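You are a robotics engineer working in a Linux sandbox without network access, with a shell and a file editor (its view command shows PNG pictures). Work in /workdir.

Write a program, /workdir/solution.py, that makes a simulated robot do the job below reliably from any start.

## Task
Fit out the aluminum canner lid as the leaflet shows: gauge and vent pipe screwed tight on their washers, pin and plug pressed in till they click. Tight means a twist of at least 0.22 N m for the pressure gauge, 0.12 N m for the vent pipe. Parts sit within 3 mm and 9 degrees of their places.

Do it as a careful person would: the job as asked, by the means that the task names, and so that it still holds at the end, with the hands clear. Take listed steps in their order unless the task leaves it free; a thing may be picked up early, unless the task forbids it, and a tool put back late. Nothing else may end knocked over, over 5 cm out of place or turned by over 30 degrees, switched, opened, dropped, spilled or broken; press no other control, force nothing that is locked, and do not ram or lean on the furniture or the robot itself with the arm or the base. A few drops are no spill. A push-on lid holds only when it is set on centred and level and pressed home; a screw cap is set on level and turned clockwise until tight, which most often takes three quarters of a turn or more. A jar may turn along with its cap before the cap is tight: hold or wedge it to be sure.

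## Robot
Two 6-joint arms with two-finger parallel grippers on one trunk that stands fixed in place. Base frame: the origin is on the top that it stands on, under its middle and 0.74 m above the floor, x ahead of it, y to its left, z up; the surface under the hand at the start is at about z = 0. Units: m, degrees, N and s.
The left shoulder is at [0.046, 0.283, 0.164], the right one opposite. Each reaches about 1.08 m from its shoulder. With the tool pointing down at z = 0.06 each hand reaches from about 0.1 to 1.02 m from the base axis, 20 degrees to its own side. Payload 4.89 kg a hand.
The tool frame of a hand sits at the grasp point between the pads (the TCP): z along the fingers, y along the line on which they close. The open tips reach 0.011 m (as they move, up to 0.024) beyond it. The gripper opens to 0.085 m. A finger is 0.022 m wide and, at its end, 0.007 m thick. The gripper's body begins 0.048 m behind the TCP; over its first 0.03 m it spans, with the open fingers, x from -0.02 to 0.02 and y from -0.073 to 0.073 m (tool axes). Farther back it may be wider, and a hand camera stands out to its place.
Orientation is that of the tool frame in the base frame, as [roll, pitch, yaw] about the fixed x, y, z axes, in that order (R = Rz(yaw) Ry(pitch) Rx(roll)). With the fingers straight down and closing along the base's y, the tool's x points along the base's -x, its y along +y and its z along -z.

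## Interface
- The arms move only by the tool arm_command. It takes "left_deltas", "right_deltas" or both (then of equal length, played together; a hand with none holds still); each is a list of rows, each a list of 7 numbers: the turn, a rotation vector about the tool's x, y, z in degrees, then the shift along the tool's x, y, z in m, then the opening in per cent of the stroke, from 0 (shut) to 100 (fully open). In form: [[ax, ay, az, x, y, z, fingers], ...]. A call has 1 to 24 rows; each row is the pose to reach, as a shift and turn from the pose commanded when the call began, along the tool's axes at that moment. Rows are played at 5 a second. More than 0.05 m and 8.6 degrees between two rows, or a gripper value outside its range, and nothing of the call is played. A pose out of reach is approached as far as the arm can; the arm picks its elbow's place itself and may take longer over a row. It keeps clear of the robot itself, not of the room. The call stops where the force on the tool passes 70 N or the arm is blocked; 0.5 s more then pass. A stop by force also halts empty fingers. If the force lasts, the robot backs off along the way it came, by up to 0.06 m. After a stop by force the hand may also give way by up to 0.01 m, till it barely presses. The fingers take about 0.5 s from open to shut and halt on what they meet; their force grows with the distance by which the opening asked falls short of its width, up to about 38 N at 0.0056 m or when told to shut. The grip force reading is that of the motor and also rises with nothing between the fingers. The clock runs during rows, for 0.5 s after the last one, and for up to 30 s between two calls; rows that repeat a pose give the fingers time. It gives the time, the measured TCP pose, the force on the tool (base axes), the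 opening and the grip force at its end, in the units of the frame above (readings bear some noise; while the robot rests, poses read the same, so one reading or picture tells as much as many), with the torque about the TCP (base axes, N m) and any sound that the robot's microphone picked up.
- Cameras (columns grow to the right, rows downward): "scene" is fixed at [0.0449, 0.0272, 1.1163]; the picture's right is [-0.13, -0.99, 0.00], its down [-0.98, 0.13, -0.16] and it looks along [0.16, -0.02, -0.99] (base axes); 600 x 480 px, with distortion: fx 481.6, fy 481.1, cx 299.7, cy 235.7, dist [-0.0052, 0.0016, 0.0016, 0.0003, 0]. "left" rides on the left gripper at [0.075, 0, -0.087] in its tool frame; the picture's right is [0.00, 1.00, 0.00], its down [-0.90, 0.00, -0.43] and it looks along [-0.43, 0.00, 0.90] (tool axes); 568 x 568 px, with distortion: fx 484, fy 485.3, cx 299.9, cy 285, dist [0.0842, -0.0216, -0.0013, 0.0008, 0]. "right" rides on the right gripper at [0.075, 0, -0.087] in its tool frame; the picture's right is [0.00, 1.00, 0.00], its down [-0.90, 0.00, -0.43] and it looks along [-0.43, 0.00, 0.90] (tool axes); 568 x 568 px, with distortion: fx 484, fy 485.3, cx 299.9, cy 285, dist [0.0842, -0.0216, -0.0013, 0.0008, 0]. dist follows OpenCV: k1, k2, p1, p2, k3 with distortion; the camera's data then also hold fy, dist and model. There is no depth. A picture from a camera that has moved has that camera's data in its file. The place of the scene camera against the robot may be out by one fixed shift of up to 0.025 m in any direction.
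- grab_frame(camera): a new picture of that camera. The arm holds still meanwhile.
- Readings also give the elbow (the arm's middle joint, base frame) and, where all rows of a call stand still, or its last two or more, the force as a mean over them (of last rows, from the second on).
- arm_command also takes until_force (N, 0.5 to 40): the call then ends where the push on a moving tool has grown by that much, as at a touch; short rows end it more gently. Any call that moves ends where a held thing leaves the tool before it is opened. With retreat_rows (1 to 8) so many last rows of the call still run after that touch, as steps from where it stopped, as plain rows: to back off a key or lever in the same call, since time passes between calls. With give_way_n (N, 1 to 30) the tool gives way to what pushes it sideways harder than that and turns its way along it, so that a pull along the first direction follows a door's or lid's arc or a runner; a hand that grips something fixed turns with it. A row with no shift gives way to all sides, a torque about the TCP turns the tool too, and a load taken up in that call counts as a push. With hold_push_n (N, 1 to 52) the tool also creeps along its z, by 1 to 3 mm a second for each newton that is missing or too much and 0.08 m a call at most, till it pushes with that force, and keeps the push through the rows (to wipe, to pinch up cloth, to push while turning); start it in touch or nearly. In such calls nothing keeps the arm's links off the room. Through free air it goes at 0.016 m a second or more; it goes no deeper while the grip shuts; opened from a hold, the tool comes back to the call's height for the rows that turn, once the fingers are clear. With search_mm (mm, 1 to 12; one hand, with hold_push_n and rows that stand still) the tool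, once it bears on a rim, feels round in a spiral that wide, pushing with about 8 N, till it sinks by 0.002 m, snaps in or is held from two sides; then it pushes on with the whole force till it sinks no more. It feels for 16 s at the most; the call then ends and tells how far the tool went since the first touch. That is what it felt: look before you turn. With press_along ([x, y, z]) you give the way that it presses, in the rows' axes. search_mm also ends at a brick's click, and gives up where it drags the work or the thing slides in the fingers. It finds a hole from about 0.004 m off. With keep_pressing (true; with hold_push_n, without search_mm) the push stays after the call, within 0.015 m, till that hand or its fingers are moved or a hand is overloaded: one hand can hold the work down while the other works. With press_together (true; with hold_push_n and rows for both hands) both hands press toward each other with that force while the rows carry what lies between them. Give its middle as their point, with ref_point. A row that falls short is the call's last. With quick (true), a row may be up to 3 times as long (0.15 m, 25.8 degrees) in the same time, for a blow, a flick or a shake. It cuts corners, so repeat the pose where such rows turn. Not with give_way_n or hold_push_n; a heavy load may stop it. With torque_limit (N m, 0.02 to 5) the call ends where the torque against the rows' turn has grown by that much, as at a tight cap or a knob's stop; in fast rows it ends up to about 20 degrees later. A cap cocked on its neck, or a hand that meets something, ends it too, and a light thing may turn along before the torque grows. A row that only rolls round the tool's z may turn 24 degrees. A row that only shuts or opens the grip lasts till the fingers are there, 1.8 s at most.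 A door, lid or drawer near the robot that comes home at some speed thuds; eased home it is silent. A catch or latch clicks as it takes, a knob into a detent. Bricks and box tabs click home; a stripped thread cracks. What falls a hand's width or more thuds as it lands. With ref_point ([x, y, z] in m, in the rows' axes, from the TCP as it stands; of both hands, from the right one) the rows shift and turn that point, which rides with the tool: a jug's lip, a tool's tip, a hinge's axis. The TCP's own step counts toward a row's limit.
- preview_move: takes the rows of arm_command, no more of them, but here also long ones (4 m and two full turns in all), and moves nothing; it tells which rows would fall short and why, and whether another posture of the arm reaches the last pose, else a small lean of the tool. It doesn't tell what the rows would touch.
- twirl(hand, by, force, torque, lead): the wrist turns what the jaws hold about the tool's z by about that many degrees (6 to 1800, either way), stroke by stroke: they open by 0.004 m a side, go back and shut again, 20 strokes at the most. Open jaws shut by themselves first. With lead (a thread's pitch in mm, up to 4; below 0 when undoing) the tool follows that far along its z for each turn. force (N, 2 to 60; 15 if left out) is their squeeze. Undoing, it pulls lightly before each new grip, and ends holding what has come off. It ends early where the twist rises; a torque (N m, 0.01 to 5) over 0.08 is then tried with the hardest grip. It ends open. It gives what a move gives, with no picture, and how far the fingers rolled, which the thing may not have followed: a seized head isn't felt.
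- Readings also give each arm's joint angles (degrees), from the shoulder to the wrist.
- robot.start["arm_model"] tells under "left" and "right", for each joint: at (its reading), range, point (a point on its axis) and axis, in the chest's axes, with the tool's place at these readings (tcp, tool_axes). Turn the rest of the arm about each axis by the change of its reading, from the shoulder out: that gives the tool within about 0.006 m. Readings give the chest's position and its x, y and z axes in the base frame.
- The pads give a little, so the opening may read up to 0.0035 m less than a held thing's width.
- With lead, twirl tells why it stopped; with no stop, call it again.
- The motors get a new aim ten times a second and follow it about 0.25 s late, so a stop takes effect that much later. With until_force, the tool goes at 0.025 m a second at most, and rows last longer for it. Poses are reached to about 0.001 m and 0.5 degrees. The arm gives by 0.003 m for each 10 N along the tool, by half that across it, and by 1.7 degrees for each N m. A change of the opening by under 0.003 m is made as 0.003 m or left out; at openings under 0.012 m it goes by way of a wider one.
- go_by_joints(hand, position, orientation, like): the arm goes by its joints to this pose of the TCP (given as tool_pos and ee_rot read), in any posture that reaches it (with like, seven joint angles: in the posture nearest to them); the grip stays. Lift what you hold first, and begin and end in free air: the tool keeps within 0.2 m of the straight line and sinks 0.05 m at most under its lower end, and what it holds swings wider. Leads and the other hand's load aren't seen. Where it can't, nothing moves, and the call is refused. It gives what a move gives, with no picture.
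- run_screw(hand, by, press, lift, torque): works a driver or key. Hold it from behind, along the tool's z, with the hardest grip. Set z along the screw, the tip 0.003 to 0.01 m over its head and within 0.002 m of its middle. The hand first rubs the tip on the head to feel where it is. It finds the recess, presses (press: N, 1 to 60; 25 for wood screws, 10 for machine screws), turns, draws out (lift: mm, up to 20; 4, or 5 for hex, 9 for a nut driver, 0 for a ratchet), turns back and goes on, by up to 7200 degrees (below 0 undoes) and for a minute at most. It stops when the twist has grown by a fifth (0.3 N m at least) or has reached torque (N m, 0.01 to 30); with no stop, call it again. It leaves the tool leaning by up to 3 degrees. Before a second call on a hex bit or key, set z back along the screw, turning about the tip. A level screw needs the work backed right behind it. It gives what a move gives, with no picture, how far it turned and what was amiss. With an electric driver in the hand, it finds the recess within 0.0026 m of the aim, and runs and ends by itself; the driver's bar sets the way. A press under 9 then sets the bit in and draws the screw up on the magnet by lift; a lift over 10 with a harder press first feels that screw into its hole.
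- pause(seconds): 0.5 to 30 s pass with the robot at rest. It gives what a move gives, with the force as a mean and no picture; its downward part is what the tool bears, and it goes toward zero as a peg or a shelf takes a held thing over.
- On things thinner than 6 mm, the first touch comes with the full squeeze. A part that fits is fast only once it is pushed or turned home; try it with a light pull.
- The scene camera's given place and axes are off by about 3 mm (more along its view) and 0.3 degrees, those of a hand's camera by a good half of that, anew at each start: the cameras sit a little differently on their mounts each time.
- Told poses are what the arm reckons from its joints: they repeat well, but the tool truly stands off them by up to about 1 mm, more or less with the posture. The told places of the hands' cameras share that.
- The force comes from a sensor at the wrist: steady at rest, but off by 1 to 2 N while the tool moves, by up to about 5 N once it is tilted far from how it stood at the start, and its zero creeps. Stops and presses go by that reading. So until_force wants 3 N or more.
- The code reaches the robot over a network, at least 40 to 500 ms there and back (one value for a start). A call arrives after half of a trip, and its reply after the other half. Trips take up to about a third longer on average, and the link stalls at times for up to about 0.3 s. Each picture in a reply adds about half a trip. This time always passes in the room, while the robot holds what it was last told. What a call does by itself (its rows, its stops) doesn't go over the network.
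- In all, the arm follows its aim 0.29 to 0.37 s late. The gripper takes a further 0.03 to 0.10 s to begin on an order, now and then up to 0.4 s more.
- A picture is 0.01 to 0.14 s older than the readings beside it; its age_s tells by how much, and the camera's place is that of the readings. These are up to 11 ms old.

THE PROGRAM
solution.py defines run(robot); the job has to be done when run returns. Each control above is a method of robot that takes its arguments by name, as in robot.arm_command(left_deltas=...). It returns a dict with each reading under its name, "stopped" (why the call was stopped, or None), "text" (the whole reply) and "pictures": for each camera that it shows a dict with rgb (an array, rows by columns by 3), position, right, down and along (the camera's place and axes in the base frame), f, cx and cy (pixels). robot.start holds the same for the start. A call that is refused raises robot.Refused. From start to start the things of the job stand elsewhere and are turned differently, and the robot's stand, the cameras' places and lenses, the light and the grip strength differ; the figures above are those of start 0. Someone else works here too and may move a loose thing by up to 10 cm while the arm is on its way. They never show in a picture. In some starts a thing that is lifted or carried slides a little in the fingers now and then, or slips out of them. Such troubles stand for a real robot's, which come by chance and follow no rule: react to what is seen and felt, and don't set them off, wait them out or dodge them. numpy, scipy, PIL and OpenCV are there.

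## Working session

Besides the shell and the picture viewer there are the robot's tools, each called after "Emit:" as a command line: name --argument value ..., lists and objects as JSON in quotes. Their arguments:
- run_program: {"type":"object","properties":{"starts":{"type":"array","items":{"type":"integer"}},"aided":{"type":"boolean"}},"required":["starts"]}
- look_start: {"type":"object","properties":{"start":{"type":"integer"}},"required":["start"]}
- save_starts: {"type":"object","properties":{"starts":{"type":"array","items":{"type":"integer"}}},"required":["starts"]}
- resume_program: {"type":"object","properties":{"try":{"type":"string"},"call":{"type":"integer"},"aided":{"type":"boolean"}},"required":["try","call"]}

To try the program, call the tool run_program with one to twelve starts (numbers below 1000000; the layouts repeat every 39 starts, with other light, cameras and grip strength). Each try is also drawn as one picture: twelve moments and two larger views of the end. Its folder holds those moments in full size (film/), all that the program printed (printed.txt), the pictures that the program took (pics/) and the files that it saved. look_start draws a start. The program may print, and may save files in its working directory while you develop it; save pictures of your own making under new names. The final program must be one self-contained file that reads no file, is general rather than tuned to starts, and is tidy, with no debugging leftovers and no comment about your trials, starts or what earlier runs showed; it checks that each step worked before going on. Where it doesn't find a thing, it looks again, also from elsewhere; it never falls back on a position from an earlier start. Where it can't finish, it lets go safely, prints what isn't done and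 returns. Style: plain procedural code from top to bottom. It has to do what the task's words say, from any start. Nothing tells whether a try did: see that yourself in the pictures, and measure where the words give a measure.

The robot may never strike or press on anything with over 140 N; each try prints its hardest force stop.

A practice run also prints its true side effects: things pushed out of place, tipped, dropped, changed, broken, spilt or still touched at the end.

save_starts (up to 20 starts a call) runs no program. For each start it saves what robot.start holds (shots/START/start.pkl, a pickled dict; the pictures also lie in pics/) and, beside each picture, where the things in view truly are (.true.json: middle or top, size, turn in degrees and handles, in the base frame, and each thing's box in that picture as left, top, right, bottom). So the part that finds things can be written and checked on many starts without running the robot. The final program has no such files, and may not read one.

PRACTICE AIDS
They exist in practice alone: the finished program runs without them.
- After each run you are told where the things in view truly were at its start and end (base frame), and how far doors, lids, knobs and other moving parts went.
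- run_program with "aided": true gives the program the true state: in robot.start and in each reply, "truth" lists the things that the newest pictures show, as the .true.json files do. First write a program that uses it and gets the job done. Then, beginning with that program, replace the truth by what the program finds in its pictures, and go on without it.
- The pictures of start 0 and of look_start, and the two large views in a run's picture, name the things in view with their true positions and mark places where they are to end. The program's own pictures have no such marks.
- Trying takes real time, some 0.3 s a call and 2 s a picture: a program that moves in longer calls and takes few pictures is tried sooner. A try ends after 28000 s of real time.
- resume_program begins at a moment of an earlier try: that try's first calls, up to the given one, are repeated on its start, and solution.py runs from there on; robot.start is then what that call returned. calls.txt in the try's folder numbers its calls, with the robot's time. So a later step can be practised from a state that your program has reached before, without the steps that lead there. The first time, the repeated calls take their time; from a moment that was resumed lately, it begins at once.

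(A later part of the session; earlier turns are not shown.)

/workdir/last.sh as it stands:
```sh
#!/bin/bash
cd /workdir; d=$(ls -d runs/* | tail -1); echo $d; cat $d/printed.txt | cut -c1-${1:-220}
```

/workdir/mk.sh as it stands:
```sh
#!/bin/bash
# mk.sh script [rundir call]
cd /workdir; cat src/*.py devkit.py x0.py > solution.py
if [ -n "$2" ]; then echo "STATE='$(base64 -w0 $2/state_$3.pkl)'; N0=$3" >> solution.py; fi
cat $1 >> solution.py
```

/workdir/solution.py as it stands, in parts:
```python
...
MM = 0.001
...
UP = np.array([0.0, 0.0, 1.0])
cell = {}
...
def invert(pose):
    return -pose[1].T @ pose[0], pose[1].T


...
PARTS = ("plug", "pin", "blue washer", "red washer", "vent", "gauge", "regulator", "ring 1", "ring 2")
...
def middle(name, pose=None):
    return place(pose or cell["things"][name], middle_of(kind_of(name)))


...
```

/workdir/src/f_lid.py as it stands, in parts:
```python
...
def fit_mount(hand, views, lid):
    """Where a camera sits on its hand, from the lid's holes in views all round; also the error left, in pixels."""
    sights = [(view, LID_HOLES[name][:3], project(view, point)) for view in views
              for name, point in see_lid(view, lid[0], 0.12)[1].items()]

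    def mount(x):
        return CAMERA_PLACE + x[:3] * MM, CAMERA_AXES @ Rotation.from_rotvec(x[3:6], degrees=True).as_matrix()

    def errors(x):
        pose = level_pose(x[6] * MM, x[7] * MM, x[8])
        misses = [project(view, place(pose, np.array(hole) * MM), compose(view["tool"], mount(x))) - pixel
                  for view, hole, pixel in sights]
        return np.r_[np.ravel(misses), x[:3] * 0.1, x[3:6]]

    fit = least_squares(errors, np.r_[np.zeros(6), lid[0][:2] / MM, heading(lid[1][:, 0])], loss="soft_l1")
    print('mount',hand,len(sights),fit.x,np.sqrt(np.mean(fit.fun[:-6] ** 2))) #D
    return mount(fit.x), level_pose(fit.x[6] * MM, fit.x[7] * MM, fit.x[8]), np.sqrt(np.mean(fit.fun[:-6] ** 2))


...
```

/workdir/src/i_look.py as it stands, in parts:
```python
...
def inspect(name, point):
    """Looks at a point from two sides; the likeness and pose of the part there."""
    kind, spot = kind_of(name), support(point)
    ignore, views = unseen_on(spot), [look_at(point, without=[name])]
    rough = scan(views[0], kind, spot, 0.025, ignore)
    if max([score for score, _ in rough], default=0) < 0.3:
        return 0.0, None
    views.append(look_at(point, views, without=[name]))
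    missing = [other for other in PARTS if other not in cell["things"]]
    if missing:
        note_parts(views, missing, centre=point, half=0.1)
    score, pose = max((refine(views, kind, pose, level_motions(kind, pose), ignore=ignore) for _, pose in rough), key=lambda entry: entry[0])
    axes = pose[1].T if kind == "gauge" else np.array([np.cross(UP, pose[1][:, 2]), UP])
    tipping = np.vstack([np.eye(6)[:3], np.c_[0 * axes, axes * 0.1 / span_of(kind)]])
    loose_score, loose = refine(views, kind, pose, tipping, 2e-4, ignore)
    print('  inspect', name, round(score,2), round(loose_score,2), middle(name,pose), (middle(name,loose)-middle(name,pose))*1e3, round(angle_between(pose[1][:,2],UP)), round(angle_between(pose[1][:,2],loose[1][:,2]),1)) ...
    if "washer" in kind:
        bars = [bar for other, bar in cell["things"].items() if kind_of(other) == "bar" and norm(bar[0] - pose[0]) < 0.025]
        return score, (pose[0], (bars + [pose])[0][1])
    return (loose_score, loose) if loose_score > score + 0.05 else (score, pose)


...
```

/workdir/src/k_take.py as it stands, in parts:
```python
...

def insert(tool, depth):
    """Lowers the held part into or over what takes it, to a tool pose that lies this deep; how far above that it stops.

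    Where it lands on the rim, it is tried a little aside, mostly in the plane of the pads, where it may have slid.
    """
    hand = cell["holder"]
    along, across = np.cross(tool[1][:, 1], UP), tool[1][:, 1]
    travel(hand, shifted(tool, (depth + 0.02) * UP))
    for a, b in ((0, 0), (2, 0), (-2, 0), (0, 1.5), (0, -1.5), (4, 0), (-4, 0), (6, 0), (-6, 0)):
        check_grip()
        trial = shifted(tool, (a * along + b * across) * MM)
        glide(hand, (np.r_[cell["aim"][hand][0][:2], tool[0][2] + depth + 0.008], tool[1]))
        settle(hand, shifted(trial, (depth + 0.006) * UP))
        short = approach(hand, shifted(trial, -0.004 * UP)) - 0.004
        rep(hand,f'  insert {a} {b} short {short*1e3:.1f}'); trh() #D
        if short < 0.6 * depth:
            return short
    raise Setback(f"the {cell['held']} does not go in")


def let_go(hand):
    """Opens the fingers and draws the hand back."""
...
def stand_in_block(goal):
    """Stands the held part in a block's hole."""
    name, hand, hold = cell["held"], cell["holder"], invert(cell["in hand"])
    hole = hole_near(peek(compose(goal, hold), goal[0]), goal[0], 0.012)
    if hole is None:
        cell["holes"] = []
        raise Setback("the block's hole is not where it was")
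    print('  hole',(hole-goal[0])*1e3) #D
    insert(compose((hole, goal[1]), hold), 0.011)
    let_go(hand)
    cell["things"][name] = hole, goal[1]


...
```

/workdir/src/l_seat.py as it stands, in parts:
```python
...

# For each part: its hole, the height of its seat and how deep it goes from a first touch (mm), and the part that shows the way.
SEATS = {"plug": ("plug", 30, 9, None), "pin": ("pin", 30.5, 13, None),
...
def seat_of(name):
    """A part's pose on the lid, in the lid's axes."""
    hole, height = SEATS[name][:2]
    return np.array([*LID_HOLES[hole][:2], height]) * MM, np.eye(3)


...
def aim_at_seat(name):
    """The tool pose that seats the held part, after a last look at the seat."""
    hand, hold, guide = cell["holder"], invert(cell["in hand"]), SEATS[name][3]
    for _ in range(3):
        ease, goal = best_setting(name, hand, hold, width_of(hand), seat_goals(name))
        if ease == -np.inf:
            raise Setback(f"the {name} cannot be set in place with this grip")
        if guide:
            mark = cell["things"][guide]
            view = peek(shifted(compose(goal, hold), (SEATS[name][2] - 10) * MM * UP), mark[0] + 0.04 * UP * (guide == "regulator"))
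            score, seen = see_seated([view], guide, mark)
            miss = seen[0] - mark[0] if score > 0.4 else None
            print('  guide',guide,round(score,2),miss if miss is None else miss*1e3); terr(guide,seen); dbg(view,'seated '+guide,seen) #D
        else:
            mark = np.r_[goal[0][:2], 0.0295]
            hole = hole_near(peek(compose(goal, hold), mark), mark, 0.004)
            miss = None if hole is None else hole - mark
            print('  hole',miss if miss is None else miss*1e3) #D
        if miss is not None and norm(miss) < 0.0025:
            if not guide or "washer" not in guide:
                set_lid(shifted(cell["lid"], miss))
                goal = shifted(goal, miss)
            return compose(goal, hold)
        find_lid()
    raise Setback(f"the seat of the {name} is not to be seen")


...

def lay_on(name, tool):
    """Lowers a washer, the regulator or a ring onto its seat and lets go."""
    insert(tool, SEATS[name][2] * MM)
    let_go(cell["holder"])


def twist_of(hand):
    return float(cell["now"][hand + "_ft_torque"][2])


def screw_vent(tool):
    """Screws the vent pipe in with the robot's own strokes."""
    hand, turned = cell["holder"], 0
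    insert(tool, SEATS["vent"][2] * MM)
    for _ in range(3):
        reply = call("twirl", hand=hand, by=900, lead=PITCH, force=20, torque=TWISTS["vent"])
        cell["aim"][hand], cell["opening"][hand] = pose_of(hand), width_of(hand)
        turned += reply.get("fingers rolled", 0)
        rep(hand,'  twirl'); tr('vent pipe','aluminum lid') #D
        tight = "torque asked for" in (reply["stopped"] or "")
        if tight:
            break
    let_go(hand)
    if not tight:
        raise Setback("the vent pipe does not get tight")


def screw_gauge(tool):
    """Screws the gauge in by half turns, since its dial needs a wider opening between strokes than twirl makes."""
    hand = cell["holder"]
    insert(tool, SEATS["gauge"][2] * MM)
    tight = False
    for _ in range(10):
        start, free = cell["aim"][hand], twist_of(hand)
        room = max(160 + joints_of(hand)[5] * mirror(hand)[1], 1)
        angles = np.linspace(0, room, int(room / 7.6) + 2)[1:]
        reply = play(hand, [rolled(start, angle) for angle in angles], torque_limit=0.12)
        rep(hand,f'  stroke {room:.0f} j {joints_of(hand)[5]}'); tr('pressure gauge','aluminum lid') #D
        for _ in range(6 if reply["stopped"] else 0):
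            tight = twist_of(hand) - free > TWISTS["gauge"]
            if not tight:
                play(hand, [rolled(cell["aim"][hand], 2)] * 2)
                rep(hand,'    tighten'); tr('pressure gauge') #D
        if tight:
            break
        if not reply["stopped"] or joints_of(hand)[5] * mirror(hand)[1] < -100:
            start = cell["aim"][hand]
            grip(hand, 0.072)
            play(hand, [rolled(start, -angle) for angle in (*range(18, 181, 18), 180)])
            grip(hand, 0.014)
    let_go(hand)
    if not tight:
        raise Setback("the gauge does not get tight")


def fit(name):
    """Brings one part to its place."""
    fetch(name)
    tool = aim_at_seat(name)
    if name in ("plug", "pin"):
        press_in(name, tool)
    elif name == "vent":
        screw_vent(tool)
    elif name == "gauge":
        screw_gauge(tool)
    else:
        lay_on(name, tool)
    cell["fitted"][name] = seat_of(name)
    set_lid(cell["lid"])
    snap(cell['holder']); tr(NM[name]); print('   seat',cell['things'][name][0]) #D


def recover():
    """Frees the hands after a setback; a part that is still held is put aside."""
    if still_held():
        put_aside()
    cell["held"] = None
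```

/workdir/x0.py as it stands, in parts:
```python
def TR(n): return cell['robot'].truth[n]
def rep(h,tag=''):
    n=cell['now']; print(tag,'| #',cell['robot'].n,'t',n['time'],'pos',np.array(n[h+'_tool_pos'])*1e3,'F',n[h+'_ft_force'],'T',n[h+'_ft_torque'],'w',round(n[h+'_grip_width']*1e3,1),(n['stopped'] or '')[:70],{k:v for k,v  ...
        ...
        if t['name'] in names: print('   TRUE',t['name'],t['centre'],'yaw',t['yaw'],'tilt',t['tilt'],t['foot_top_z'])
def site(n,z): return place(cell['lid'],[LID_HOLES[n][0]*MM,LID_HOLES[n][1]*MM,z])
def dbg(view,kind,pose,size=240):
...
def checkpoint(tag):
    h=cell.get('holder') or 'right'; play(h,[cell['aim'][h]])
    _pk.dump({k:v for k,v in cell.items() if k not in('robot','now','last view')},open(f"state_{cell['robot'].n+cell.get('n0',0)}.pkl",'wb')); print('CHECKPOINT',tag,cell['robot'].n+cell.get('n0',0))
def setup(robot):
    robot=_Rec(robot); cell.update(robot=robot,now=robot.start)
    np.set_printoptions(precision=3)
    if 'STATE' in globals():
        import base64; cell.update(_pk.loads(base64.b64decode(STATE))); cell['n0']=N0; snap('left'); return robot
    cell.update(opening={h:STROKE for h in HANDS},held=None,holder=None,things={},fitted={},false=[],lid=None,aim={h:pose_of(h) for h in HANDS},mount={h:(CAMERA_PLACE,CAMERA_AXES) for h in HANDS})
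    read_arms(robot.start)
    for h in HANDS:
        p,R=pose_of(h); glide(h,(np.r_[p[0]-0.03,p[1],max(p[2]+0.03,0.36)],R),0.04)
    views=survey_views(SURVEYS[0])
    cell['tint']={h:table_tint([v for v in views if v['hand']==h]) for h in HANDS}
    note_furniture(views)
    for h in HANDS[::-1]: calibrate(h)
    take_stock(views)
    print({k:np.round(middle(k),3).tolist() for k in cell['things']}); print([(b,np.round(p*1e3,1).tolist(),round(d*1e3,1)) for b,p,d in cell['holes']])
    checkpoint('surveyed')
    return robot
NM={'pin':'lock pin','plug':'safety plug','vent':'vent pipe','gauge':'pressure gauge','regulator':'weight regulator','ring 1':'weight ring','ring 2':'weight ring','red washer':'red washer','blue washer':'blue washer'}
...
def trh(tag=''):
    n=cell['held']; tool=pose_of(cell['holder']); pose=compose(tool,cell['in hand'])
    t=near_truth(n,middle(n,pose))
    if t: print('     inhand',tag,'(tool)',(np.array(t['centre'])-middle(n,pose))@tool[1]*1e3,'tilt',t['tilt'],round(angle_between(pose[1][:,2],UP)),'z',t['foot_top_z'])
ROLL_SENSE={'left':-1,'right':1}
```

Emit:
resume_program --try "runs/014_start1" --call 61 --aided true

```text
start 1: the program ran to its end; ended at 579 s after 270 calls; force stops 0; side effects: psi plug is still touched; picture: runs/028_start1/film.png
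truly, at the start (base frame, m): aluminum lid middle [0.347, -0.029, 0.016], turned 171.0 degrees; red washer middle [0.347, -0.312, 0.028], turned -61.0 degrees; blue washer middle [0.301, -0.337, 0.028], turned -61.0 degrees; weight regulator middle [0.212, -0.232, 0.024], turned 7.0 degrees; weight ring middle [0.176, 0.26, 0.005], turned -41.0 degrees; weight ring middle [0.538, 0.336, 0.005], turned -38.0 degrees; pressure gauge middle [0.284, 0.3, 0.012], turned -19.0 degrees; vent pipe middle [0.51, 0.206, 0.009], turned -30.0 degrees; lock pin middle [0.463, 0.196, 0.009], turned -65.0 degrees; safety plug middle [0.328, -0.471, 0.01], turned -159.0 degrees; leaflet middle [0.68, -0.051, 0.133], turned -85.0 degrees; fitting block middle [0.34, 0.2, 0.009], turned -90.0 degrees
truly, at the end (base frame, m): aluminum lid middle [0.346, -0.029, 0.016], turned 171.0 degrees; red washer middle [0.347, -0.312, 0.028], turned -61.0 degrees; blue washer middle [0.301, -0.337, 0.028], turned -61.0 degrees; weight regulator middle [0.212, -0.232, 0.024], turned 7.0 degrees; weight ring middle [0.176, 0.26, 0.005], turned -41.0 degrees; weight ring middle [0.538, 0.336, 0.005], turned -38.0 degrees; pressure gauge middle [0.284, 0.3, 0.012], turned -19.0 degrees; vent pipe middle [0.51, 0.206, 0.009], turned -30.0 degrees; lock pin middle [0.463, 0.196, 0.009], turned -65.0 degrees; safety plug middle [0.271, -0.019, 0.04], turned -72.0 degrees; fitting block middle [0.34, 0.2, 0.009], turned -90.0 degrees; washer block middle [0.301, -0.337, 0.013], turned -61.0 degrees; leaflet middle [0.68, -0.051, 0.133], turned -85.0 degrees
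51.2   34. ] F [-1.4, 0.9, 1.3] T [-0.11, -0.21, 0.01] w 34.3  {}
  gripped | # 221 t 514.4 pos [ 475.3 -251.2   34.2] F [-1.2, 0.9, 1.1] T [-0.12, -0.17, 0.01] w 20.9  {}
     inhand gripped (tool) [ 0.348 -0.756  0.376] tilt 0 0 z [0.0, 0.02]
     inhand lifted (tool) [-0.253 -0.761 -0.123] tilt 0 0 z [0.06, 0.08]
  peek [12.457 15.647 30.   ]
  hole [-0.2   -0.151  0.   ]
     touch 11.2 push [-0.1 -1.4  2.6] moved -0.0
  insert 0 0 short 7.2 | # 230 t 529.8 pos [273.7 -14.1  62. ] F [-1.1, 0.6, 1.2] T [-0.1, -0.18, 0.01] w 21.6  {}
     inhand  (tool) [-0.139 -0.214  0.176] tilt 0 0 z [0.028, 0.048]
     touch 12.7 push [-1.7 -3.7  3.9] moved 0.3
  insert 2 0 short 8.7 | # 235 t 535.9 pos [274.1 -13.7  63.6] F [-2.3, -2.3, 0.9] T [-0.19, -0.2, 0.01] w 21.6  {}
     inhand  (tool) [ 0.297 -0.108  0.775] tilt 1 0 z [0.029, 0.05]
     touch 11.4 push [1.7 2.7 2.8] moved -0.0
  insert -2 0 short 7.4 | # 240 t 542.2 pos [273.6 -14.4  62.2] F [-0.4, 4.3, 0.9] T [0.02, -0.32, 0.01] w 21.6  {}
     inhand  (tool) [-0.604 -0.191  0.373] tilt 1 0 z [0.028, 0.048]
     touch 12.1 push [ 2.2 -1.4  2.4] moved -0.1
  insert 0 1.5 short 8.1 | # 245 t 548.7 pos [273.2 -14.1  63.1] F [1.4, -0.3, 0.4] T [-0.11, -0.32, 0.01] w 21.6  {}
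     inhand  (tool) [-0.619 -0.437  0.277] tilt 1 0 z [0.029, 0.049]
     touch 13.0 push [-3.6  0.1  2.8] moved 0.3
  insert 0 -1.5 short 9.0 | # 250 t 554.7 pos [274.7 -14.9  64.6] F [-1.9, 0.6, 0.5] T [-0.08, -0.28, 0.03] w 21.6  {}
     inhand  (tool) [ 0.02  -0.383  0.774] tilt 1 0 z [0.03, 0.051]
     touch 13.3 push [-1.   0.6  3.5] moved -0.0
  insert 4 0 short 9.3 | # 255 t 560.8 pos [277.1 -11.3  64.2] F [-0.7, 0.2, 1.4] T [-0.06, -0.11, 0.03] w 21.6  {}
     inhand  (tool) [-0.795 -0.349  0.378] tilt 1 0 z [0.03, 0.05]
     touch 13.5 push [ 0.  -1.2  2.5] moved -0.0
  insert -4 0 short 9.5 | # 260 t 566.8 pos [271.2 -17.1  64.1] F [-1.3, 0.8, 1.0] T [-0.09, -0.2, 0.03] w 21.6  {}
     inhand  (tool) [-0.038  0.177  0.275] tilt 1 0 z [0.03, 0.05]
     touch 13.3 push [0.2 0.3 3.2] moved 0.0
  insert 6 0 short 9.3 | # 265 t 572.9 pos [276.9  -9.5  64.1] F [-1.0, 0.6, 0.9] T [-0.1, -0.16, 0.01] w 21.6  {}
     inhand  (tool) [ 0.161 -0.39   0.277] tilt 1 0 z [0.03, 0.05]
     touch 13.3 push [-0.6 -0.7  3. ] moved 0.0
  insert -6 0 short 9.3 | # 270 t 579.1 pos [270.2 -18.6  64.1] F [-1.0, 1.4, 1.0] T [-0.16, -0.16, 0.01] w 21.6  {}
     inhand  (tool) [-0.151 -0.958  0.272] tilt 1 0 z [0.03, 0.05]
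SETBACK the plug does not go in
```

```bash
cd /workdir; ./last.sh 200
```

```text
runs/028_start1
===== plug 0 # 1 t 156.4
  inspect plug 0.87 0.87 [ 0.328 -0.471  0.01 ] [ 0.034 -0.011 -0.063] 0 0.0
     true-belief [ 0.266 -0.13   0.   ] tilt 0 0 yaw -159.0 0
  pick plug right 0.88 [ 0.093 -0.264  0.   ] lean 0 open 0.034 worth 2.11
     true-belief [0.173 0.134 0.   ] tilt 0 0 yaw -159.0 0
  at [0.273 0.434 0.075] | # 13 t 190.2 pos [ 328.1 -470.7   33.9] F [-0.2, 0.6, 0.4] T [-0.07, -0.04, 0.01] w 34.3  {}
  gripped | # 14 t 192.2 pos [ 328.1 -470.7   34. ] F [-0.2, 0.9, 0.8] T [-0.11, -0.01, -0.01] w 21.1  {}
     inhand gripped (tool) [-0.1   -0.283  0.175] tilt 0 0 z [0.0, 0.02]
     inhand lifted (tool) [-0.341  0.001 -0.024] tilt 0 0 z [0.061, 0.081]
  peek [12.457 15.647 30.   ]
  hole [-0.172 -0.247  0.   ]
     touch 11.3 push [-0.6 -0.2  2.7] moved -0.2
  insert 0 0 short 7.3 | # 23 t 208.8 pos [273.7 -14.2  62.3] F [-0.5, 0.7, 0.1] T [-0.07, -0.05, 0.01] w 22.1  {}
     inhand  (tool) [-0.261 -0.031 -0.524] tilt 0 0 z [0.028, 0.049]
     touch 12.0 push [ 0.  -0.4  3.5] moved 0.0
  insert 2 0 short 8.0 | # 28 t 215.1 pos [275.2 -12.6  62.8] F [-0.2, 0.4, 1.2] T [-0.04, -0.08, 0.0] w 22.1  {}
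     inhand  (tool) [ 0.23  -0.136 -0.022] tilt 8 1 z [0.027, 0.051]
     touch 12.8 push [-0.5 -1.   3.4] moved 0.0
  insert -2 0 short 8.8 | # 33 t 221.6 pos [272.2 -15.5  63.6] F [-0.4, 0.4, 0.2] T [-0.03, -0.13, 0.01] w 22.1  {}
     inhand  (tool) [ 0.515 -0.239 -0.226] tilt 8 0 z [0.028, 0.052]
     touch 11.5 push [2.  0.6 1.9] moved 0.3
     touch 11.1 push [ 2.9 -0.9  1.9] moved 0.0
     touch 10.8 push [4.8 1.5 1.5] moved -0.2
     touch 10.7 push [3.4 1.9 1.4] moved -0.3
     touch 10.9 push [3.1 0.9 2.3] moved -0.2
  insert 0 1.5 short 6.9 | # 46 t 237.4 pos [273.8 -13.8  62.1] F [3.4, 2.8, -0.3] T [0.0, -0.28, 0.01] w 22.1  {}
     inhand  (tool) [ 0.199 -0.239  0.275] tilt 3 0 z [0.027, 0.049]
     touch 12.3 push [-0.8  3.   1.3] moved 0.4
     touch 11.8 push [-2.7  3.9  2.1] moved 0.0
  insert 0 -1.5 short 7.8 | # 53 t 246.2 pos [273.8 -14.2  62.7] F [-0.9, 4.3, 0.2] T [0.02, -0.21, 0.01] w 22.1  {}
     inhand  (tool) [ 0.459 -0.655 -0.124] tilt 2 0 z [0.028, 0.049]
     touch 13.1 push [ 0.1 -0.8  3.1] moved -0.0
  insert 4 0 short 9.1 | # 58 t 252.3 pos [276.7 -11.8  63.9] F [-0.7, 0.4, 0.2] T [-0.08, -0.1, 0.01] w 22.1  {}
     inhand  (tool) [-0.198 -0.318  0.075] tilt 2 0 z [0.03, 0.051]
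     touch 12.9 push [-0.3 -0.3  2.6] moved -0.0
  insert -4 0 short 8.9 | # 63 t 258.6 pos [271.2 -18.4  63.7] F [-0.8, 1.3, 0.3] T [-0.14, -0.13, 0.01] w 22.1  {}
     inhand  (tool) [-0.146  0.364 -0.124] tilt 2 0 z [0.03, 0.05]
     touch 13.1 push [ 0.  -1.2  2.3] moved 0.1
  insert 6 0 short 9.1 | # 68 t 264.6 pos [277.3  -9.8  63.8] F [-0.4, 0.6, 0.3] T [-0.04, -0.1, 0.03] w 22.1  {}
     inhand  (tool) [-0.197 -0.713 -0.025] tilt 1 0 z [0.03, 0.051]
     touch 13.1 push [-0.9 -0.6  2.5] moved 0.0
  insert -6 0 short 9.1 | # 73 t 270.8 pos [270.1 -18.9  63.9] F [-1.4, 0.7, 0.8] T [-0.09, -0.2, 0.01] w 22.1  {}
     inhand  (tool) [-0.4   -0.807  0.075] tilt 1 0 z [0.03, 0.05]
SETBACK the plug does not go in
===== plug 1 # 73 t 270.8
     touch 3.1 push [-1.6  0.3  2.5] moved 0.0
  inspect plug 0.87 0.87 [ 0.5   -0.375  0.01 ] [ 0.031 -0.042 -0.43 ] 0 0.0
     true-belief [ 0.447 -0.885  0.   ] tilt 0 0 yaw -128.0 0
  pick plug right 0.88 [-0.216 -0.322  0.   ] lean 0 open 0.034 worth 2.29
     true-belief [ 0.662 -0.563  0.   ] tilt 0 0 yaw -128.0 0
  at [-0.338  0.337 -0.125] | # 88 t 305.3 pos [ 499.  -375.1   33.7] F [-1.2, 0.8, 0.9] T [-0.12, -0.17, 0.02] w 34.3  {}
  gripped | # 89 t 307.3 pos [ 499.  -375.1   33.9] F [-1.1, 1.0, 0.9] T [-0.15, -0.15, 0.01] w 21.1  {}
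     inhand gripped (tool) [-1.199 -0.652  0.074] tilt 0 0 z [0.0, 0.02]
     inhand lifted (tool) [-1.321 -0.724  0.474] tilt 0 0 z [0.06, 0.08]
  peek [12.457 15.647 30.   ]
  hole [ 0.094 -0.475  0.   ]
     touch 11.5 push [ 0.1 -1.7  2.8] moved -0.1
  insert 0 0 short 7.5 | # 98 t 323.6 pos [273.6 -15.3  62.5] F [-0.9, 0.4, 0.7] T [-0.07, -0.16, 0.01] w 22.1  {}
     inhand  (tool) [-0.402 -0.372 -0.326] tilt 0 1 z [0.029, 0.049]
     touch 12.3 push [-0.6  0.2  2.1] moved 0.4
  insert 2 0 short 8.3 | # 103 t 329.8 pos [275.2 -13.6  63.6] F [-1.2, 1.4, 0.5] T [-0.19, -0.19, 0.01] w 22.1  {}
     inhand  (tool) [-1.007 -0.218 -0.226] tilt 0 0 z [0.03, 0.05]
     touch 11.4 push [-0.5 -0.4  2.9] moved -0.1
  insert -2 0 short 7.4 | # 108 t 336.0 pos [273.  -15.5  62.3] F [-1.0, 0.6, 0.7] T [-0.07, -0.18, 0.01] w 22.1  {}
     inhand  (tool) [-1.056 -0.427 -0.526] tilt 4 0 z [0.028, 0.05]
     touch 10.8 push [-1.5 -4.   3.9] moved 0.0
  insert 0 1.5 short 6.8 | # 113 t 342.4 pos [272.9 -15.   61.6] F [-1.5, -2.9, 1.7] T [-0.24, -0.11, 0.0] w 22.1  {}
     inhand  (tool) [-0.682 -0.822 -0.224] tilt 4 0 z [0.027, 0.049]
     touch 11.3 push [-3.6  1.3  3.8] moved -0.0
  insert 0 -1.5 short 7.3 | # 118 t 348.7 pos [273.2 -14.5  62.1] F [-4.0, 1.9, 1.9] T [-0.07, -0.07, 0.01] w 22.1  {}
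     inhand  (tool) [-0.975 -0.228  0.273] tilt 2 0 z [0.028, 0.049]
     touch 13.0 push [ 0.1 -1.2  3.6] moved -0.0
  insert 4 0 short 9.0 | # 123 t 354.9 pos [277.2 -11.5  63.8] F [-1.1, 0.5, 1.3] T [-0.05, -0.16, 0.01] w 22.1  {}
     inhand  (tool) [-0.807 -0.436 -0.024] tilt 2 0 z [0.029, 0.051]
     touch 13.1 push [0.  0.3 3.1] moved 0.1
  insert -4 0 short 9.1 | # 128 t 361.1 pos [271.7 -18.7  63.8] F [-1.2, 0.7, 0.8] T [-0.09, -0.15, 0.01] w 22.1  {}
     inhand  (tool) [-0.858  0.162 -0.029] tilt 2 0 z [0.03, 0.051]
     touch 13.0 push [-0.4 -1.   2.4] moved -0.0
  insert 6 0 short 9.0 | # 133 t 367.5 pos [277.3 -10.1  63.8] F [-1.1, 0.9, 0.7] T [-0.11, -0.17, 0.01] w 22.1  {}
     inhand  (tool) [-0.433 -0.567 -0.025] tilt 2 0 z [0.03, 0.051]
     touch 13.2 push [-0.5 -1.1  3.3] moved 0.0
  insert -6 0 short 9.2 | # 138 t 373.7 pos [270.  -19.7  64. ] F [-1.1, 0.6, 1.5] T [-0.09, -0.17, 0.0] w 22.1  {}
     inhand  (tool) [-1.13  -0.385  0.176] tilt 2 0 z [0.03, 0.051]
SETBACK the plug does not go in
===== plug 2 # 138 t 373.7
     touch 3.1 push [-0.8 -0.2  2.5] moved 0.0
  inspect plug 0.88 0.88 [ 0.552 -0.475  0.01 ] [-0.009  0.07  -0.411] 0 0.0
     true-belief [-0.501  0.133  0.   ] tilt 0 0 yaw -129.0 0
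  pick plug right 0.88 [-0.239  0.185  0.   ] lean 0 open 0.034 worth 2.32
     true-belief [-0.262 -0.052  0.   ] tilt 0 0 yaw -129.0 0
  at [ 0.238  0.148 -0.025] | # 154 t 409.7 pos [ 551.5 -474.8   33.8] F [-1.0, 1.2, 1.6] T [-0.18, -0.14, 0.02] w 33.6  {}
  gripped | # 155 t 411.6 pos [ 551.1 -474.6   34. ] F [-1.0, 0.6, 1.5] T [-0.08, -0.16, 0.0] w 21.1  {}
     inhand gripped (tool) [-0.973 -0.153  0.175] tilt 0 0 z [0.0, 0.02]
     inhand lifted (tool) [-0.348 -0.528 -0.025] tilt 0 0 z [0.061, 0.081]
  peek [12.457 15.647 30.   ]
  hole [0.088 0.676 0.   ]
     touch 12.9 push [-3.6 -2.6  2.8] moved 0.3
  insert 0 0 short 8.9 | # 165 t 429.4 pos [273.7 -14.4  63.5] F [-2.9, -2.5, 2.0] T [-0.26, -0.14, 0.0] w 21.6  {}
     inhand  (tool) [-0.628  0.014  0.672] tilt 0 0 z [0.029, 0.049]
     touch 13.3 push [-0.7  0.4  2.6] moved -0.0
  insert 2 0 short 9.3 | # 170 t 435.8 pos [276.  -12.   64.1] F [-1.1, 0.9, 1.5] T [-0.13, -0.19, 0.0] w 21.6  {}
     inhand  (tool) [-1.364 -0.022  0.278] tilt 0 0 z [0.03, 0.05]
     touch 11.6 push [0.9 2.3 2.1] moved -0.2
  insert -2 0 short 7.6 | # 175 t 442.1 pos [273.6 -14.9  62.7] F [0.1, 4.1, 0.6] T [0.02, -0.24, 0.01] w 21.6  {}
     inhand  (tool) [-0.829  0.123 -0.119] tilt 0 0 z [0.029, 0.049]
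     touch 13.0 push [ 2.4 -2.   2.3] moved -0.1
  insert 0 1.5 short 9.0 | # 180 t 448.3 pos [273.  -14.5  63.9] F [2.0, -0.6, 0.7] T [-0.15, -0.32, 0.01] w 21.6  {}
     inhand  (tool) [-0.972 -0.471  0.077] tilt 0 0 z [0.03, 0.05]
     touch 12.4 push [-3.7  0.6  2.6] moved 0.1
  insert 0 -1.5 short 8.4 | # 185 t 454.4 pos [273.7 -14.4  63.1] F [-4.9, 1.8, 1.4] T [-0.07, -0.1, 0.01] w 21.6  {}
     inhand  (tool) [-0.458  0.018  0.276] tilt 0 0 z [0.029, 0.049]
     touch 13.3 push [-0.2 -0.5  2.5] moved -0.0
  insert 4 0 short 9.3 | # 190 t 460.5 pos [277.2 -11.3  64.1] F [-1.4, 1.3, 0.8] T [-0.15, -0.2, 0.01] w 21.6  {}
     inhand  (tool) [-0.648 -0.356  0.279] tilt 0 0 z [0.03, 0.05]
     touch 13.2 push [-1.7 -0.6  3.1] moved 0.0
  insert -4 0 short 9.2 | # 195 t 466.7 pos [271.4 -17.   64. ] F [-0.8, 1.0, 1.4] T [-0.12, -0.15, 0.01] w 21.6  {}
     inhand  (tool) [-0.205 -0.386  0.179] tilt 0 0 z [0.03, 0.05]
     touch 13.1 push [0.6 1.  2.8] moved 0.0
  insert 6 0 short 9.1 | # 200 t 472.9 pos [277.6  -9.   63.9] F [-1.2, 0.6, 1.1] T [-0.11, -0.16, 0.02] w 21.6  {}
     inhand  (tool) [-0.374 -0.355  0.073] tilt 1 0 z [0.03, 0.05]
     touch 13.0 push [-0.1 -0.6  3.4] moved 0.0
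  insert -6 0 short 9.0 | # 205 t 479.0 pos [270.2 -19.   63.8] F [-0.9, 1.2, 1.3] T [-0.16, -0.14, 0.01] w 21.6  {}
     inhand  (tool) [-0.627 -0.664 -0.029] tilt 1 0 z [0.03, 0.05]
SETBACK the plug does not go in
===== plug 3 # 205 t 479.0
     touch 3.2 push [-0.9  0.1  3.4] moved 0.0
  inspect plug 0.87 0.87 [ 0.475 -0.251  0.01 ] [-0.036 -0.058 -0.378] 0 0.0
     true-belief [ 0.866 -0.283  0.   ] tilt 0 0 yaw -122.0 0
  pick plug right 0.88 [-0.115 -0.249  0.   ] lean 0 open 0.034 worth 2.29
     true-belief [ 0.981 -0.034  0.   ] tilt 0 0 yaw -122.0 0
  at [ 0.381 -0.234  0.175] | # 220 t 512.4 pos [ 475.4 -251.2   34. ] F [-1.4, 0.9, 1.3] T [-0.11, -0.21, 0.01] w 34.3  {}
  gripped | # 221 t 514.4 pos [ 475.3 -251.2   34.2] F [-1.2, 0.9, 1.1] T [-0.12, -0.17, 0.01] w 20.9  {}
     inhand gripped (tool) [ 0.348 -0.756  0.376] tilt 0 0 z [0.0, 0.02]
     inhand lifted (tool) [-0.253 -0.761 -0.123] tilt 0 0 z [0.06, 0.08]
  peek [12.457 15.647 30.   ]
  hole [-0.2   -0.151  0.   ]
     touch 11.2 push [-0.1 -1.4  2.6] moved -0.0
  insert 0 0 short 7.2 | # 230 t 529.8 pos [273.7 -14.1  62. ] F [-1.1, 0.6, 1.2] T [-0.1, -0.18, 0.01] w 21.6  {}
     inhand  (tool) [-0.139 -0.214  0.176] tilt 0 0 z [0.028, 0.048]
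     touch 12.7 push [-1.7 -3.7  3.9] moved 0.3
  insert 2 0 short 8.7 | # 235 t 535.9 pos [274.1 -13.7  63.6] F [-2.3, -2.3, 0.9] T [-0.19, -0.2, 0.01] w 21.6  {}
     inhand  (tool) [ 0.297 -0.108  0.775] tilt 1 0 z [0.029, 0.05]
     touch 11.4 push [1.7 2.7 2.8] moved -0.0
  insert -2 0 short 7.4 | # 240 t 542.2 pos [273.6 -14.4  62.2] F [-0.4, 4.3, 0.9] T [0.02, -0.32, 0.01] w 21.6  {}
     inhand  (tool) [-0.604 -0.191  0.373] tilt 1 0 z [0.028, 0.048]
     touch 12.1 push [ 2.2 -1.4  2.4] moved -0.1
  insert 0 1.5 short 8.1 | # 245 t 548.7 pos [273.2 -14.1  63.1] F [1.4, -0.3, 0.4] T [-0.11, -0.32, 0.01] w 21.6  {}
     inhand  (tool) [-0.619 -0.437  0.277] tilt 1 0 z [0.029, 0.049]
     touch 13.0 push [-3.6  0.1  2.8] moved 0.3
  insert 0 -1.5 short 9.0 | # 250 t 554.7 pos [274.7 -14.9  64.6] F [-1.9, 0.6, 0.5] T [-0.08, -0.28, 0.03] w 21.6  {}
     inhand  (tool) [ 0.02  -0.383  0.774] tilt 1 0 z [0.03, 0.051]
     touch 13.3 push [-1.   0.6  3.5] moved -0.0
  insert 4 0 short 9.3 | # 255 t 560.8 pos [277.1 -11.3  64.2] F [-0.7, 0.2, 1.4] T [-0.06, -0.11, 0.03] w 21.6  {}
     inhand  (tool) [-0.795 -0.349  0.378] tilt 1 0 z [0.03, 0.05]
     touch 13.5 push [ 0.  -1.2  2.5] moved -0.0
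  insert -4 0 short 9.5 | # 260 t 566.8 pos [271.2 -17.1  64.1] F [-1.3, 0.8, 1.0] T [-0.09, -0.2, 0.03] w 21.6  {}
     inhand  (tool) [-0.038  0.177  0.275] tilt 1 0 z [0.03, 0.05]
     touch 13.3 push [0.2 0.3 3.2] moved 0.0
  insert 6 0 short 9.3 | # 265 t 572.9 pos [276.9  -9.5  64.1] F [-1.0, 0.6, 0.9] T [-0.1, -0.16, 0.01] w 21.6  {}
     inhand  (tool) [ 0.161 -0.39   0.277] tilt 1 0 z [0.03, 0.05]
     touch 13.3 push [-0.6 -0.7  3. ] moved 0.0
  insert -6 0 short 9.3 | # 270 t 579.1 pos [270.2 -18.6  64.1] F [-1.0, 1.4, 1.0] T [-0.16, -0.16, 0.01] w 21.6  {}
     inhand  (tool) [-0.151 -0.958  0.272] tilt 1 0 z [0.03, 0.05]
SETBACK the plug does not go in
```

```bash
cd /workdir && for d in runs/0{09,10,14,25,26,27,28}*; do a=$(stat -c %Y $d/solution.py); b=$(stat -c %Y $d/printed.txt); echo $d start $(date -d @$a +%T) wall $((b-a)) last: $(tail -1 $d/calls.txt); done
```

```text
runs/009_start14 start 06:57:44 wall 9 last: 2 2.5 s arm_command
runs/009_start17 start 06:57:41 wall 9 last: 2 2.4 s arm_command
runs/010_start14 start 06:59:21 wall 105 last: 59 120.9 s grab_frame
runs/010_start16 start 06:58:54 wall 118 last: 59 129.2 s grab_frame
runs/010_start17 start 06:59:18 wall 101 last: 57 116.0 s grab_frame
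runs/010_start2 start 06:59:51 wall 112 last: 59 132.1 s grab_frame
runs/010_start23 start 06:59:52 wall 118 last: 59 147.0 s grab_frame
runs/010_start28 start 06:58:54 wall 108 last: 57 117.4 s grab_frame
runs/010_start30 start 06:59:51 wall 112 last: 58 130.5 s grab_frame
runs/010_start34 start 06:58:53 wall 113 last: 58 124.9 s grab_frame
runs/010_start35 start 06:59:48 wall 102 last: 59 120.5 s grab_frame
runs/010_start38 start 06:59:21 wall 110 last: 59 129.6 s grab_frame
runs/010_start4 start 06:59:21 wall 115 last: 69 184.7 s grab_frame
runs/010_start5 start 06:58:53 wall 119 last: 69 177.0 s grab_frame
runs/014_start1 start 07:46:19 wall 336 last: 65 165.2 s grab_frame
runs/025_start1 start 09:10:00 wall 840 last: 135 501.5 s twirl
runs/026_start1 start 09:28:13 wall 1079 last: 221 554.7 s arm_command
runs/027_start1 start 09:49:26 wall 485 last: 132 388.0 s grab_frame
runs/028_start1 start 10:03:03 wall 998 last: 331 579.1 s arm_command
```

```bash
cd /workdir && python3 - <<'E'
def sub(f,a,b,n=1):
    s=open(f).read(); assert a in s,(f,a); open(f,'w').write(s.replace(a,b,n))
sub('src/k_take.py','def insert(tool, depth):','def insert(tool, depth, slack):')
sub('src/k_take.py','if short < 0.6 * depth:','if short < slack:')
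sub('src/k_take.py','hold), 0.011)','hold), 0.011, 0.0065)')
s=open('src/l_seat.py').read()
i=s.index('# For each part: its hole'); j=s.index('TWISTS')
s=s[:i]+'''# For each part: its hole, the part that shows the way there, and in mm the height of its seat, how deep it goes
# from a first touch, and how far above the seat it may stop under a light push.
SEATS = {"plug": ("plug", None, 30, 9, 15), "pin": ("pin", None, 30.5, 13, 9.5),
         "blue washer": ("vent", None, 30, 2, 8), "red washer": ("gauge", None, 30, 2, 8),
         "vent": ("vent", "blue washer", 33, 11, 6), "gauge": ("gauge", "red washer", 33, 11, 6),
         "regulator": ("vent", "vent", 50, 21, 14), "ring 1": ("vent", "regulator", 54, 43, 15), "ring 2": ("vent", "regulator", 64, 33, 15)}
'''+s[j:]
s=s.replace('hole, height = SEATS[name][:2]','hole, _, height = SEATS[name][:3]')
s=s.replace('''hand, hold, guide = cell["holder"], invert(cell["in hand"]), SEATS[name][3]''','''hand, hold, guide = cell["holder"], invert(cell["in hand"]), SEATS[name][1]''')
s=s.replace('(SEATS[name][2] - 10) * MM * UP','(SEATS[name][3] - 10) * MM * UP')
import re
s=re.sub(r'    insert\(tool, SEATS\[.*?\]\[2\] \* MM\)\n','',s)
s=s.replace('''    tool = aim_at_seat(name)
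''','''    tool = aim_at_seat(name)
    insert(tool, *np.array(SEATS[name][3:]) * MM)
''')
i=s.index('def lay_on'); j=s.index('def twist_of'); s=s[:i]+s[j:]
s=s.replace('        lay_on(name, tool)','        let_go(cell["holder"])')
s=s.replace('screw_vent(tool)','screw_vent()').replace('screw_gauge(tool)','screw_gauge()')
open('src/l_seat.py','w').write(s)
s=open('x0.py').read()
i=s.index('def rep('); j=s.index('def site(')
s=s[:i]+'''_DBG=open('dbg.txt','w')
def _f(x):
    if isinstance(x,np.ndarray): return '['+' '.join(f'{v:.1f}' for v in x.ravel())+']'
    return str(x)
def print(*a):
    _DBG.write(' '.join(_f(x) for x in a)+'\\n'); _DBG.flush()
def rep(h,tag=''):
    n=cell['now']; print(tag,'|#%d'%cell['robot'].n,'p',np.array(n[h+'_tool_pos'])*1e3,'F',np.array(n[h+'_ft_force']),'Tz',n[h+'_ft_torque'][2],'w',round(n[h+'_grip_width']*1e3,1),(n['stopped'] or '').split(':')[-1][:45],{k:v for k,v in n.items() if k not in('stopped','text','time','truth','pictures','chest position','chest axes') and not k.startswith(('left_','right_','stopped')) and 'joints allow' not in k} or '')
def tr(*names):
    for t in cell['robot'].last_truth:
        if t['name'] in names: print('     TRUE',t['name'],np.array(t['centre'])*1e3,'yaw',t['yaw'],'tilt',t['tilt'],np.array(t['foot_top_z'])*1e3)
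'''+s[j:]
s=s.replace("'z',t['foot_top_z'])","'z',np.array(t['foot_top_z'])*1e3)")
s=s.replace("    checkpoint('surveyed')\n","")
s=s.replace("    np.set_printoptions(precision=3)\n","    np.set_printoptions(precision=1)\n")
open('x0.py','w').write(s)
sub('src/l_seat.py',"print('   seat',cell['things'][name][0])","print('   seat',cell['things'][name][0]*1e3)")
sub('src/i_look.py',"middle(name,pose), (middle","middle(name,pose)*1e3, (middle")
sub('src/f_lid.py',"fit.x,np.sqrt(np.mean(fit.fun[:-6] ** 2)))","fit.x,round(np.sqrt(np.mean(fit.fun[:-6] ** 2)),2))")
E
cat > x1.py <<'E'
def run(robot):
    import traceback,time
    t0=time.time()
    robot=setup(robot)
    for name in PARTS:
        if name in cell['fitted']: continue
        for attempt in range(2):
            print('=====',name,attempt,'#',robot.n,'t',cell['now']['time'],'wall',round(time.time()-t0),'cpu',round(time.process_time()))
            try:
                recover()
                fit(name)
                break
            except Setback as trouble:
                print('SETBACK',trouble)
            except Exception:
                print('CRASH',traceback.format_exc())
        else:
            print('FAILED',name)
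            if name not in ('plug','pin','gauge'): break
    print('===== end #',robot.n,'t',cell['now']['time'],'wall',round(time.time()-t0),'cpu',round(time.process_time()))
E
./mk.sh x1.py && python3 -m pyflakes solution.py | head; sed -n '/^def press_in/,$p' src/l_seat.py | head -30
```

```text
def press_in(name, tool):
    """Presses the pin or the plug in: first as it is held, then, if need be, with the shut finger tips."""
    hand = cell["holder"]
    clicked = press_home(hand, 50)
    glide(hand, (pose_of(hand)[0], tool[1]))
    let_go(hand)
    if not clicked:
        raise Setback(f"the {name} did not click")


def twist_of(hand):
    return float(cell["now"][hand + "_ft_torque"][2])


def screw_vent():
    """Screws the vent pipe in with the robot's own strokes."""
    hand, turned = cell["holder"], 0
    for _ in range(3):
        reply = call("twirl", hand=hand, by=900, lead=PITCH, force=20, torque=TWISTS["vent"])
        cell["aim"][hand], cell["opening"][hand] = pose_of(hand), width_of(hand)
        turned += reply.get("fingers rolled", 0)
        rep(hand,'  twirl'); tr('vent pipe','aluminum lid') #D
        tight = "torque asked for" in (reply["stopped"] or "")
        if tight:
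            break
    let_go(hand)
    if not tight:
        raise Setback("the vent pipe does not get tight")
python3.13: No module named pyflakes
```

Emit:
run_program --starts '[1,3,6,7]' --aided true

```text
start 1: the program ran to its end; ended at 1185 s after 505 calls; force stops 1, the hardest at 70 N; side effects: psi ring is still touched; picture: runs/029_start1/film.png
truly, at the start (base frame, m): aluminum lid middle [0.347, -0.029, 0.016], turned 171.0 degrees; red washer middle [0.347, -0.312, 0.028], turned -61.0 degrees; blue washer middle [0.301, -0.337, 0.028], turned -61.0 degrees; weight regulator middle [0.212, -0.232, 0.024], turned 7.0 degrees; weight ring middle [0.176, 0.26, 0.005], turned -41.0 degrees; weight ring middle [0.538, 0.336, 0.005], turned -38.0 degrees; pressure gauge middle [0.284, 0.3, 0.012], turned -19.0 degrees; vent pipe middle [0.51, 0.206, 0.009], turned -30.0 degrees; lock pin middle [0.463, 0.196, 0.009], turned -65.0 degrees; safety plug middle [0.328, -0.471, 0.01], turned -159.0 degrees; leaflet middle [0.68, -0.051, 0.133], turned -85.0 degrees; fitting block middle [0.34, 0.2, 0.009], turned -90.0 degrees
truly, at the end (base frame, m): aluminum lid middle [0.345, -0.029, 0.016], turned 172.0 degrees; red washer middle [0.339, -0.071, 0.031], turned -125.0 degrees; weight regulator middle [0.352, 0.018, 0.072], turned 34.0 degrees; weight ring middle [0.418, 0.096, 0.371], turned 135.0 degrees; weight ring middle [0.353, 0.018, 0.058], turned -81.0 degrees; pressure gauge middle [0.34, -0.071, 0.063], turned 35.0 degrees; lock pin middle [0.419, -0.036, 0.03], turned -73.0 degrees; safety plug middle [0.273, -0.015, 0.031], turned -62.0 degrees; fitting block middle [0.34, 0.2, 0.009], turned -90.0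 degrees; leaflet middle [0.68, -0.051, 0.133], turned -85.0 degrees

start 3: the program ran to its end; ended at 805 s after 382 calls; force stops 3, the hardest at 70 N; side effects: none; picture: runs/029_start3/film.png
truly, at the start (base frame, m): aluminum lid middle [0.246, 0.035, 0.016], turned 173.0 degrees; red washer middle [0.261, -0.223, 0.028], turned -80.0 degrees; blue washer middle [0.21, -0.233, 0.028], turned -80.0 degrees; weight regulator middle [0.419, -0.162, 0.024], turned -17.0 degrees; weight ring middle [0.241, 0.37, 0.005], turned -79.0 degrees; weight ring middle [0.452, 0.252, 0.005], turned 1.0 degrees; pressure gauge middle [0.354, 0.306, 0.012], turned 108.0 degrees; vent pipe middle [0.435, 0.414, 0.009], turned 114.0 degrees; lock pin middle [0.243, 0.311, 0.009], turned -136.0 degrees; safety plug middle [0.379, -0.264, 0.01], turned 103.0 degrees; leaflet middle [0.611, 0.078, 0.133], turned -84.0 degrees; fitting block middle [0.29, 0.25, 0.009], turned -90.0 degrees; washer block middle [0.21, -0.233, 0.013], turned -80.0 degrees
truly, at the end (base frame, m): aluminum lid middle [0.245, 0.034, 0.016], turned 173.0 degrees; weight ring middle [0.251, 0.081, 0.058], turned 24.0 degrees; pressure gauge middle [0.354, 0.306, 0.012], turned 108.0 degrees; vent pipe middle [0.251, 0.082, 0.046], turned -133.0 degrees; safety plug middle [0.172, 0.048, 0.031], turned 112.0 degrees; fitting block middle [0.29, 0.25, 0.009], turned -90.0 degrees

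start 6: the program ran to its end; ended at 994 s after 442 calls; force stops 10, the hardest at 70 N; side effects: none; picture: runs/029_start6/film.png
truly, at the start (base frame, m): aluminum lid middle [0.287, -0.066, 0.016], turned -1.0 degrees; red washer middle [0.276, -0.294, 0.028], turned -86.0 degrees; blue washer middle [0.224, -0.298, 0.028], turned -86.0 degrees; weight regulator middle [0.37, -0.34, 0.024], turned -17.0 degrees; weight ring middle [0.465, 0.328, 0.005], turned -126.0 degrees; pressure gauge middle [0.137, 0.139, 0.012], turned 2.0 degrees; vent pipe middle [0.376, 0.315, 0.009], turned 41.0 degrees; lock pin middle [0.488, 0.222, 0.009], turned 92.0 degrees; safety plug middle [0.289, -0.454, 0.01], turned -123.0 degrees; leaflet middle [0.65, 0.034, 0.133], turned -101.0 degrees; fitting block middle [0.34, 0.2, 0.009], turned -90.0 degrees
truly, at the end (base frame, m): aluminum lid middle [0.285, -0.066, 0.016], turned -2.0 degrees; weight regulator middle [0.37, -0.34, 0.024], turned -17.0 degrees; weight ring middle [0.13, 0.296, 0.005], turned -27.0 degrees; weight ring middle [0.465, 0.328, 0.005], turned -126.0 degrees; pressure gauge middle [0.286, -0.023, 0.063], turned -154.0 degrees; vent pipe middle [0.283, -0.114, 0.046], turned -97.0 degrees; lock pin middle [0.502, -0.375, 0.009], turned -147.0 degrees; safety plug middle [0.358, -0.072, 0.032], turned -50.0 degrees; washer block middle [0.224, -0.298, 0.013], turned -86.0 degrees

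start 7: the program ran to its end; ended at 982 s after 423 calls; force stops 0; side effects: none; picture: runs/029_start7/film.png
truly, at the start (base frame, m): aluminum lid middle [0.325, -0.105, 0.016], turned 174.0 degrees; red washer middle [0.41, -0.451, 0.028], turned -102.0 degrees; blue washer middle [0.359, -0.44, 0.028], turned -102.0 degrees; weight regulator middle [0.38, -0.296, 0.024], turned 176.0 degrees; weight ring middle [0.313, 0.203, 0.005], turned 163.0 degrees; weight ring middle [0.35, 0.312, 0.005], turned 148.0 degrees; pressure gauge middle [0.473, 0.258, 0.012], turned 73.0 degrees; vent pipe middle [0.472, 0.116, 0.009], turned 44.0 degrees; safety plug middle [0.443, -0.322, 0.01], turned -165.0 degrees; leaflet middle [0.652, -0.143, 0.133], turned -93.0 degrees; fitting block middle [0.34, 0.1, 0.009], turned -90.0 degrees; washer block middle [0.359, -0.44, 0.013], turned -102.0 degrees
truly, at the end (base frame, m): aluminum lid middle [0.324, -0.105, 0.016], turned 175.0 degrees; red washer middle [0.41, -0.451, 0.028], turned -104.0 degrees; blue washer middle [0.329, -0.057, 0.032], turned -32.0 degrees; weight regulator middle [0.328, -0.058, 0.072], turned -173.0 degrees; weight ring middle [0.328, -0.058, 0.068], turned 142.0 degrees; weight ring middle [0.328, -0.058, 0.058], turned 130.0 degrees; vent pipe middle [0.329, -0.057, 0.046], turned -137.0 degrees; lock pin middle [0.398, -0.108, 0.03], turned 69.0 degrees; safety plug middle [0.251, -0.094, 0.031], turned -155.0 degrees; fitting block middle [0.339, 0.1, 0.009], turned -90.0 degrees; leaflet middle [0.652, -0.143, 0.133], turned -93.0 degrees; washer block middle [0.359, -0.44, 0.013], turned -102.0 degrees
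```

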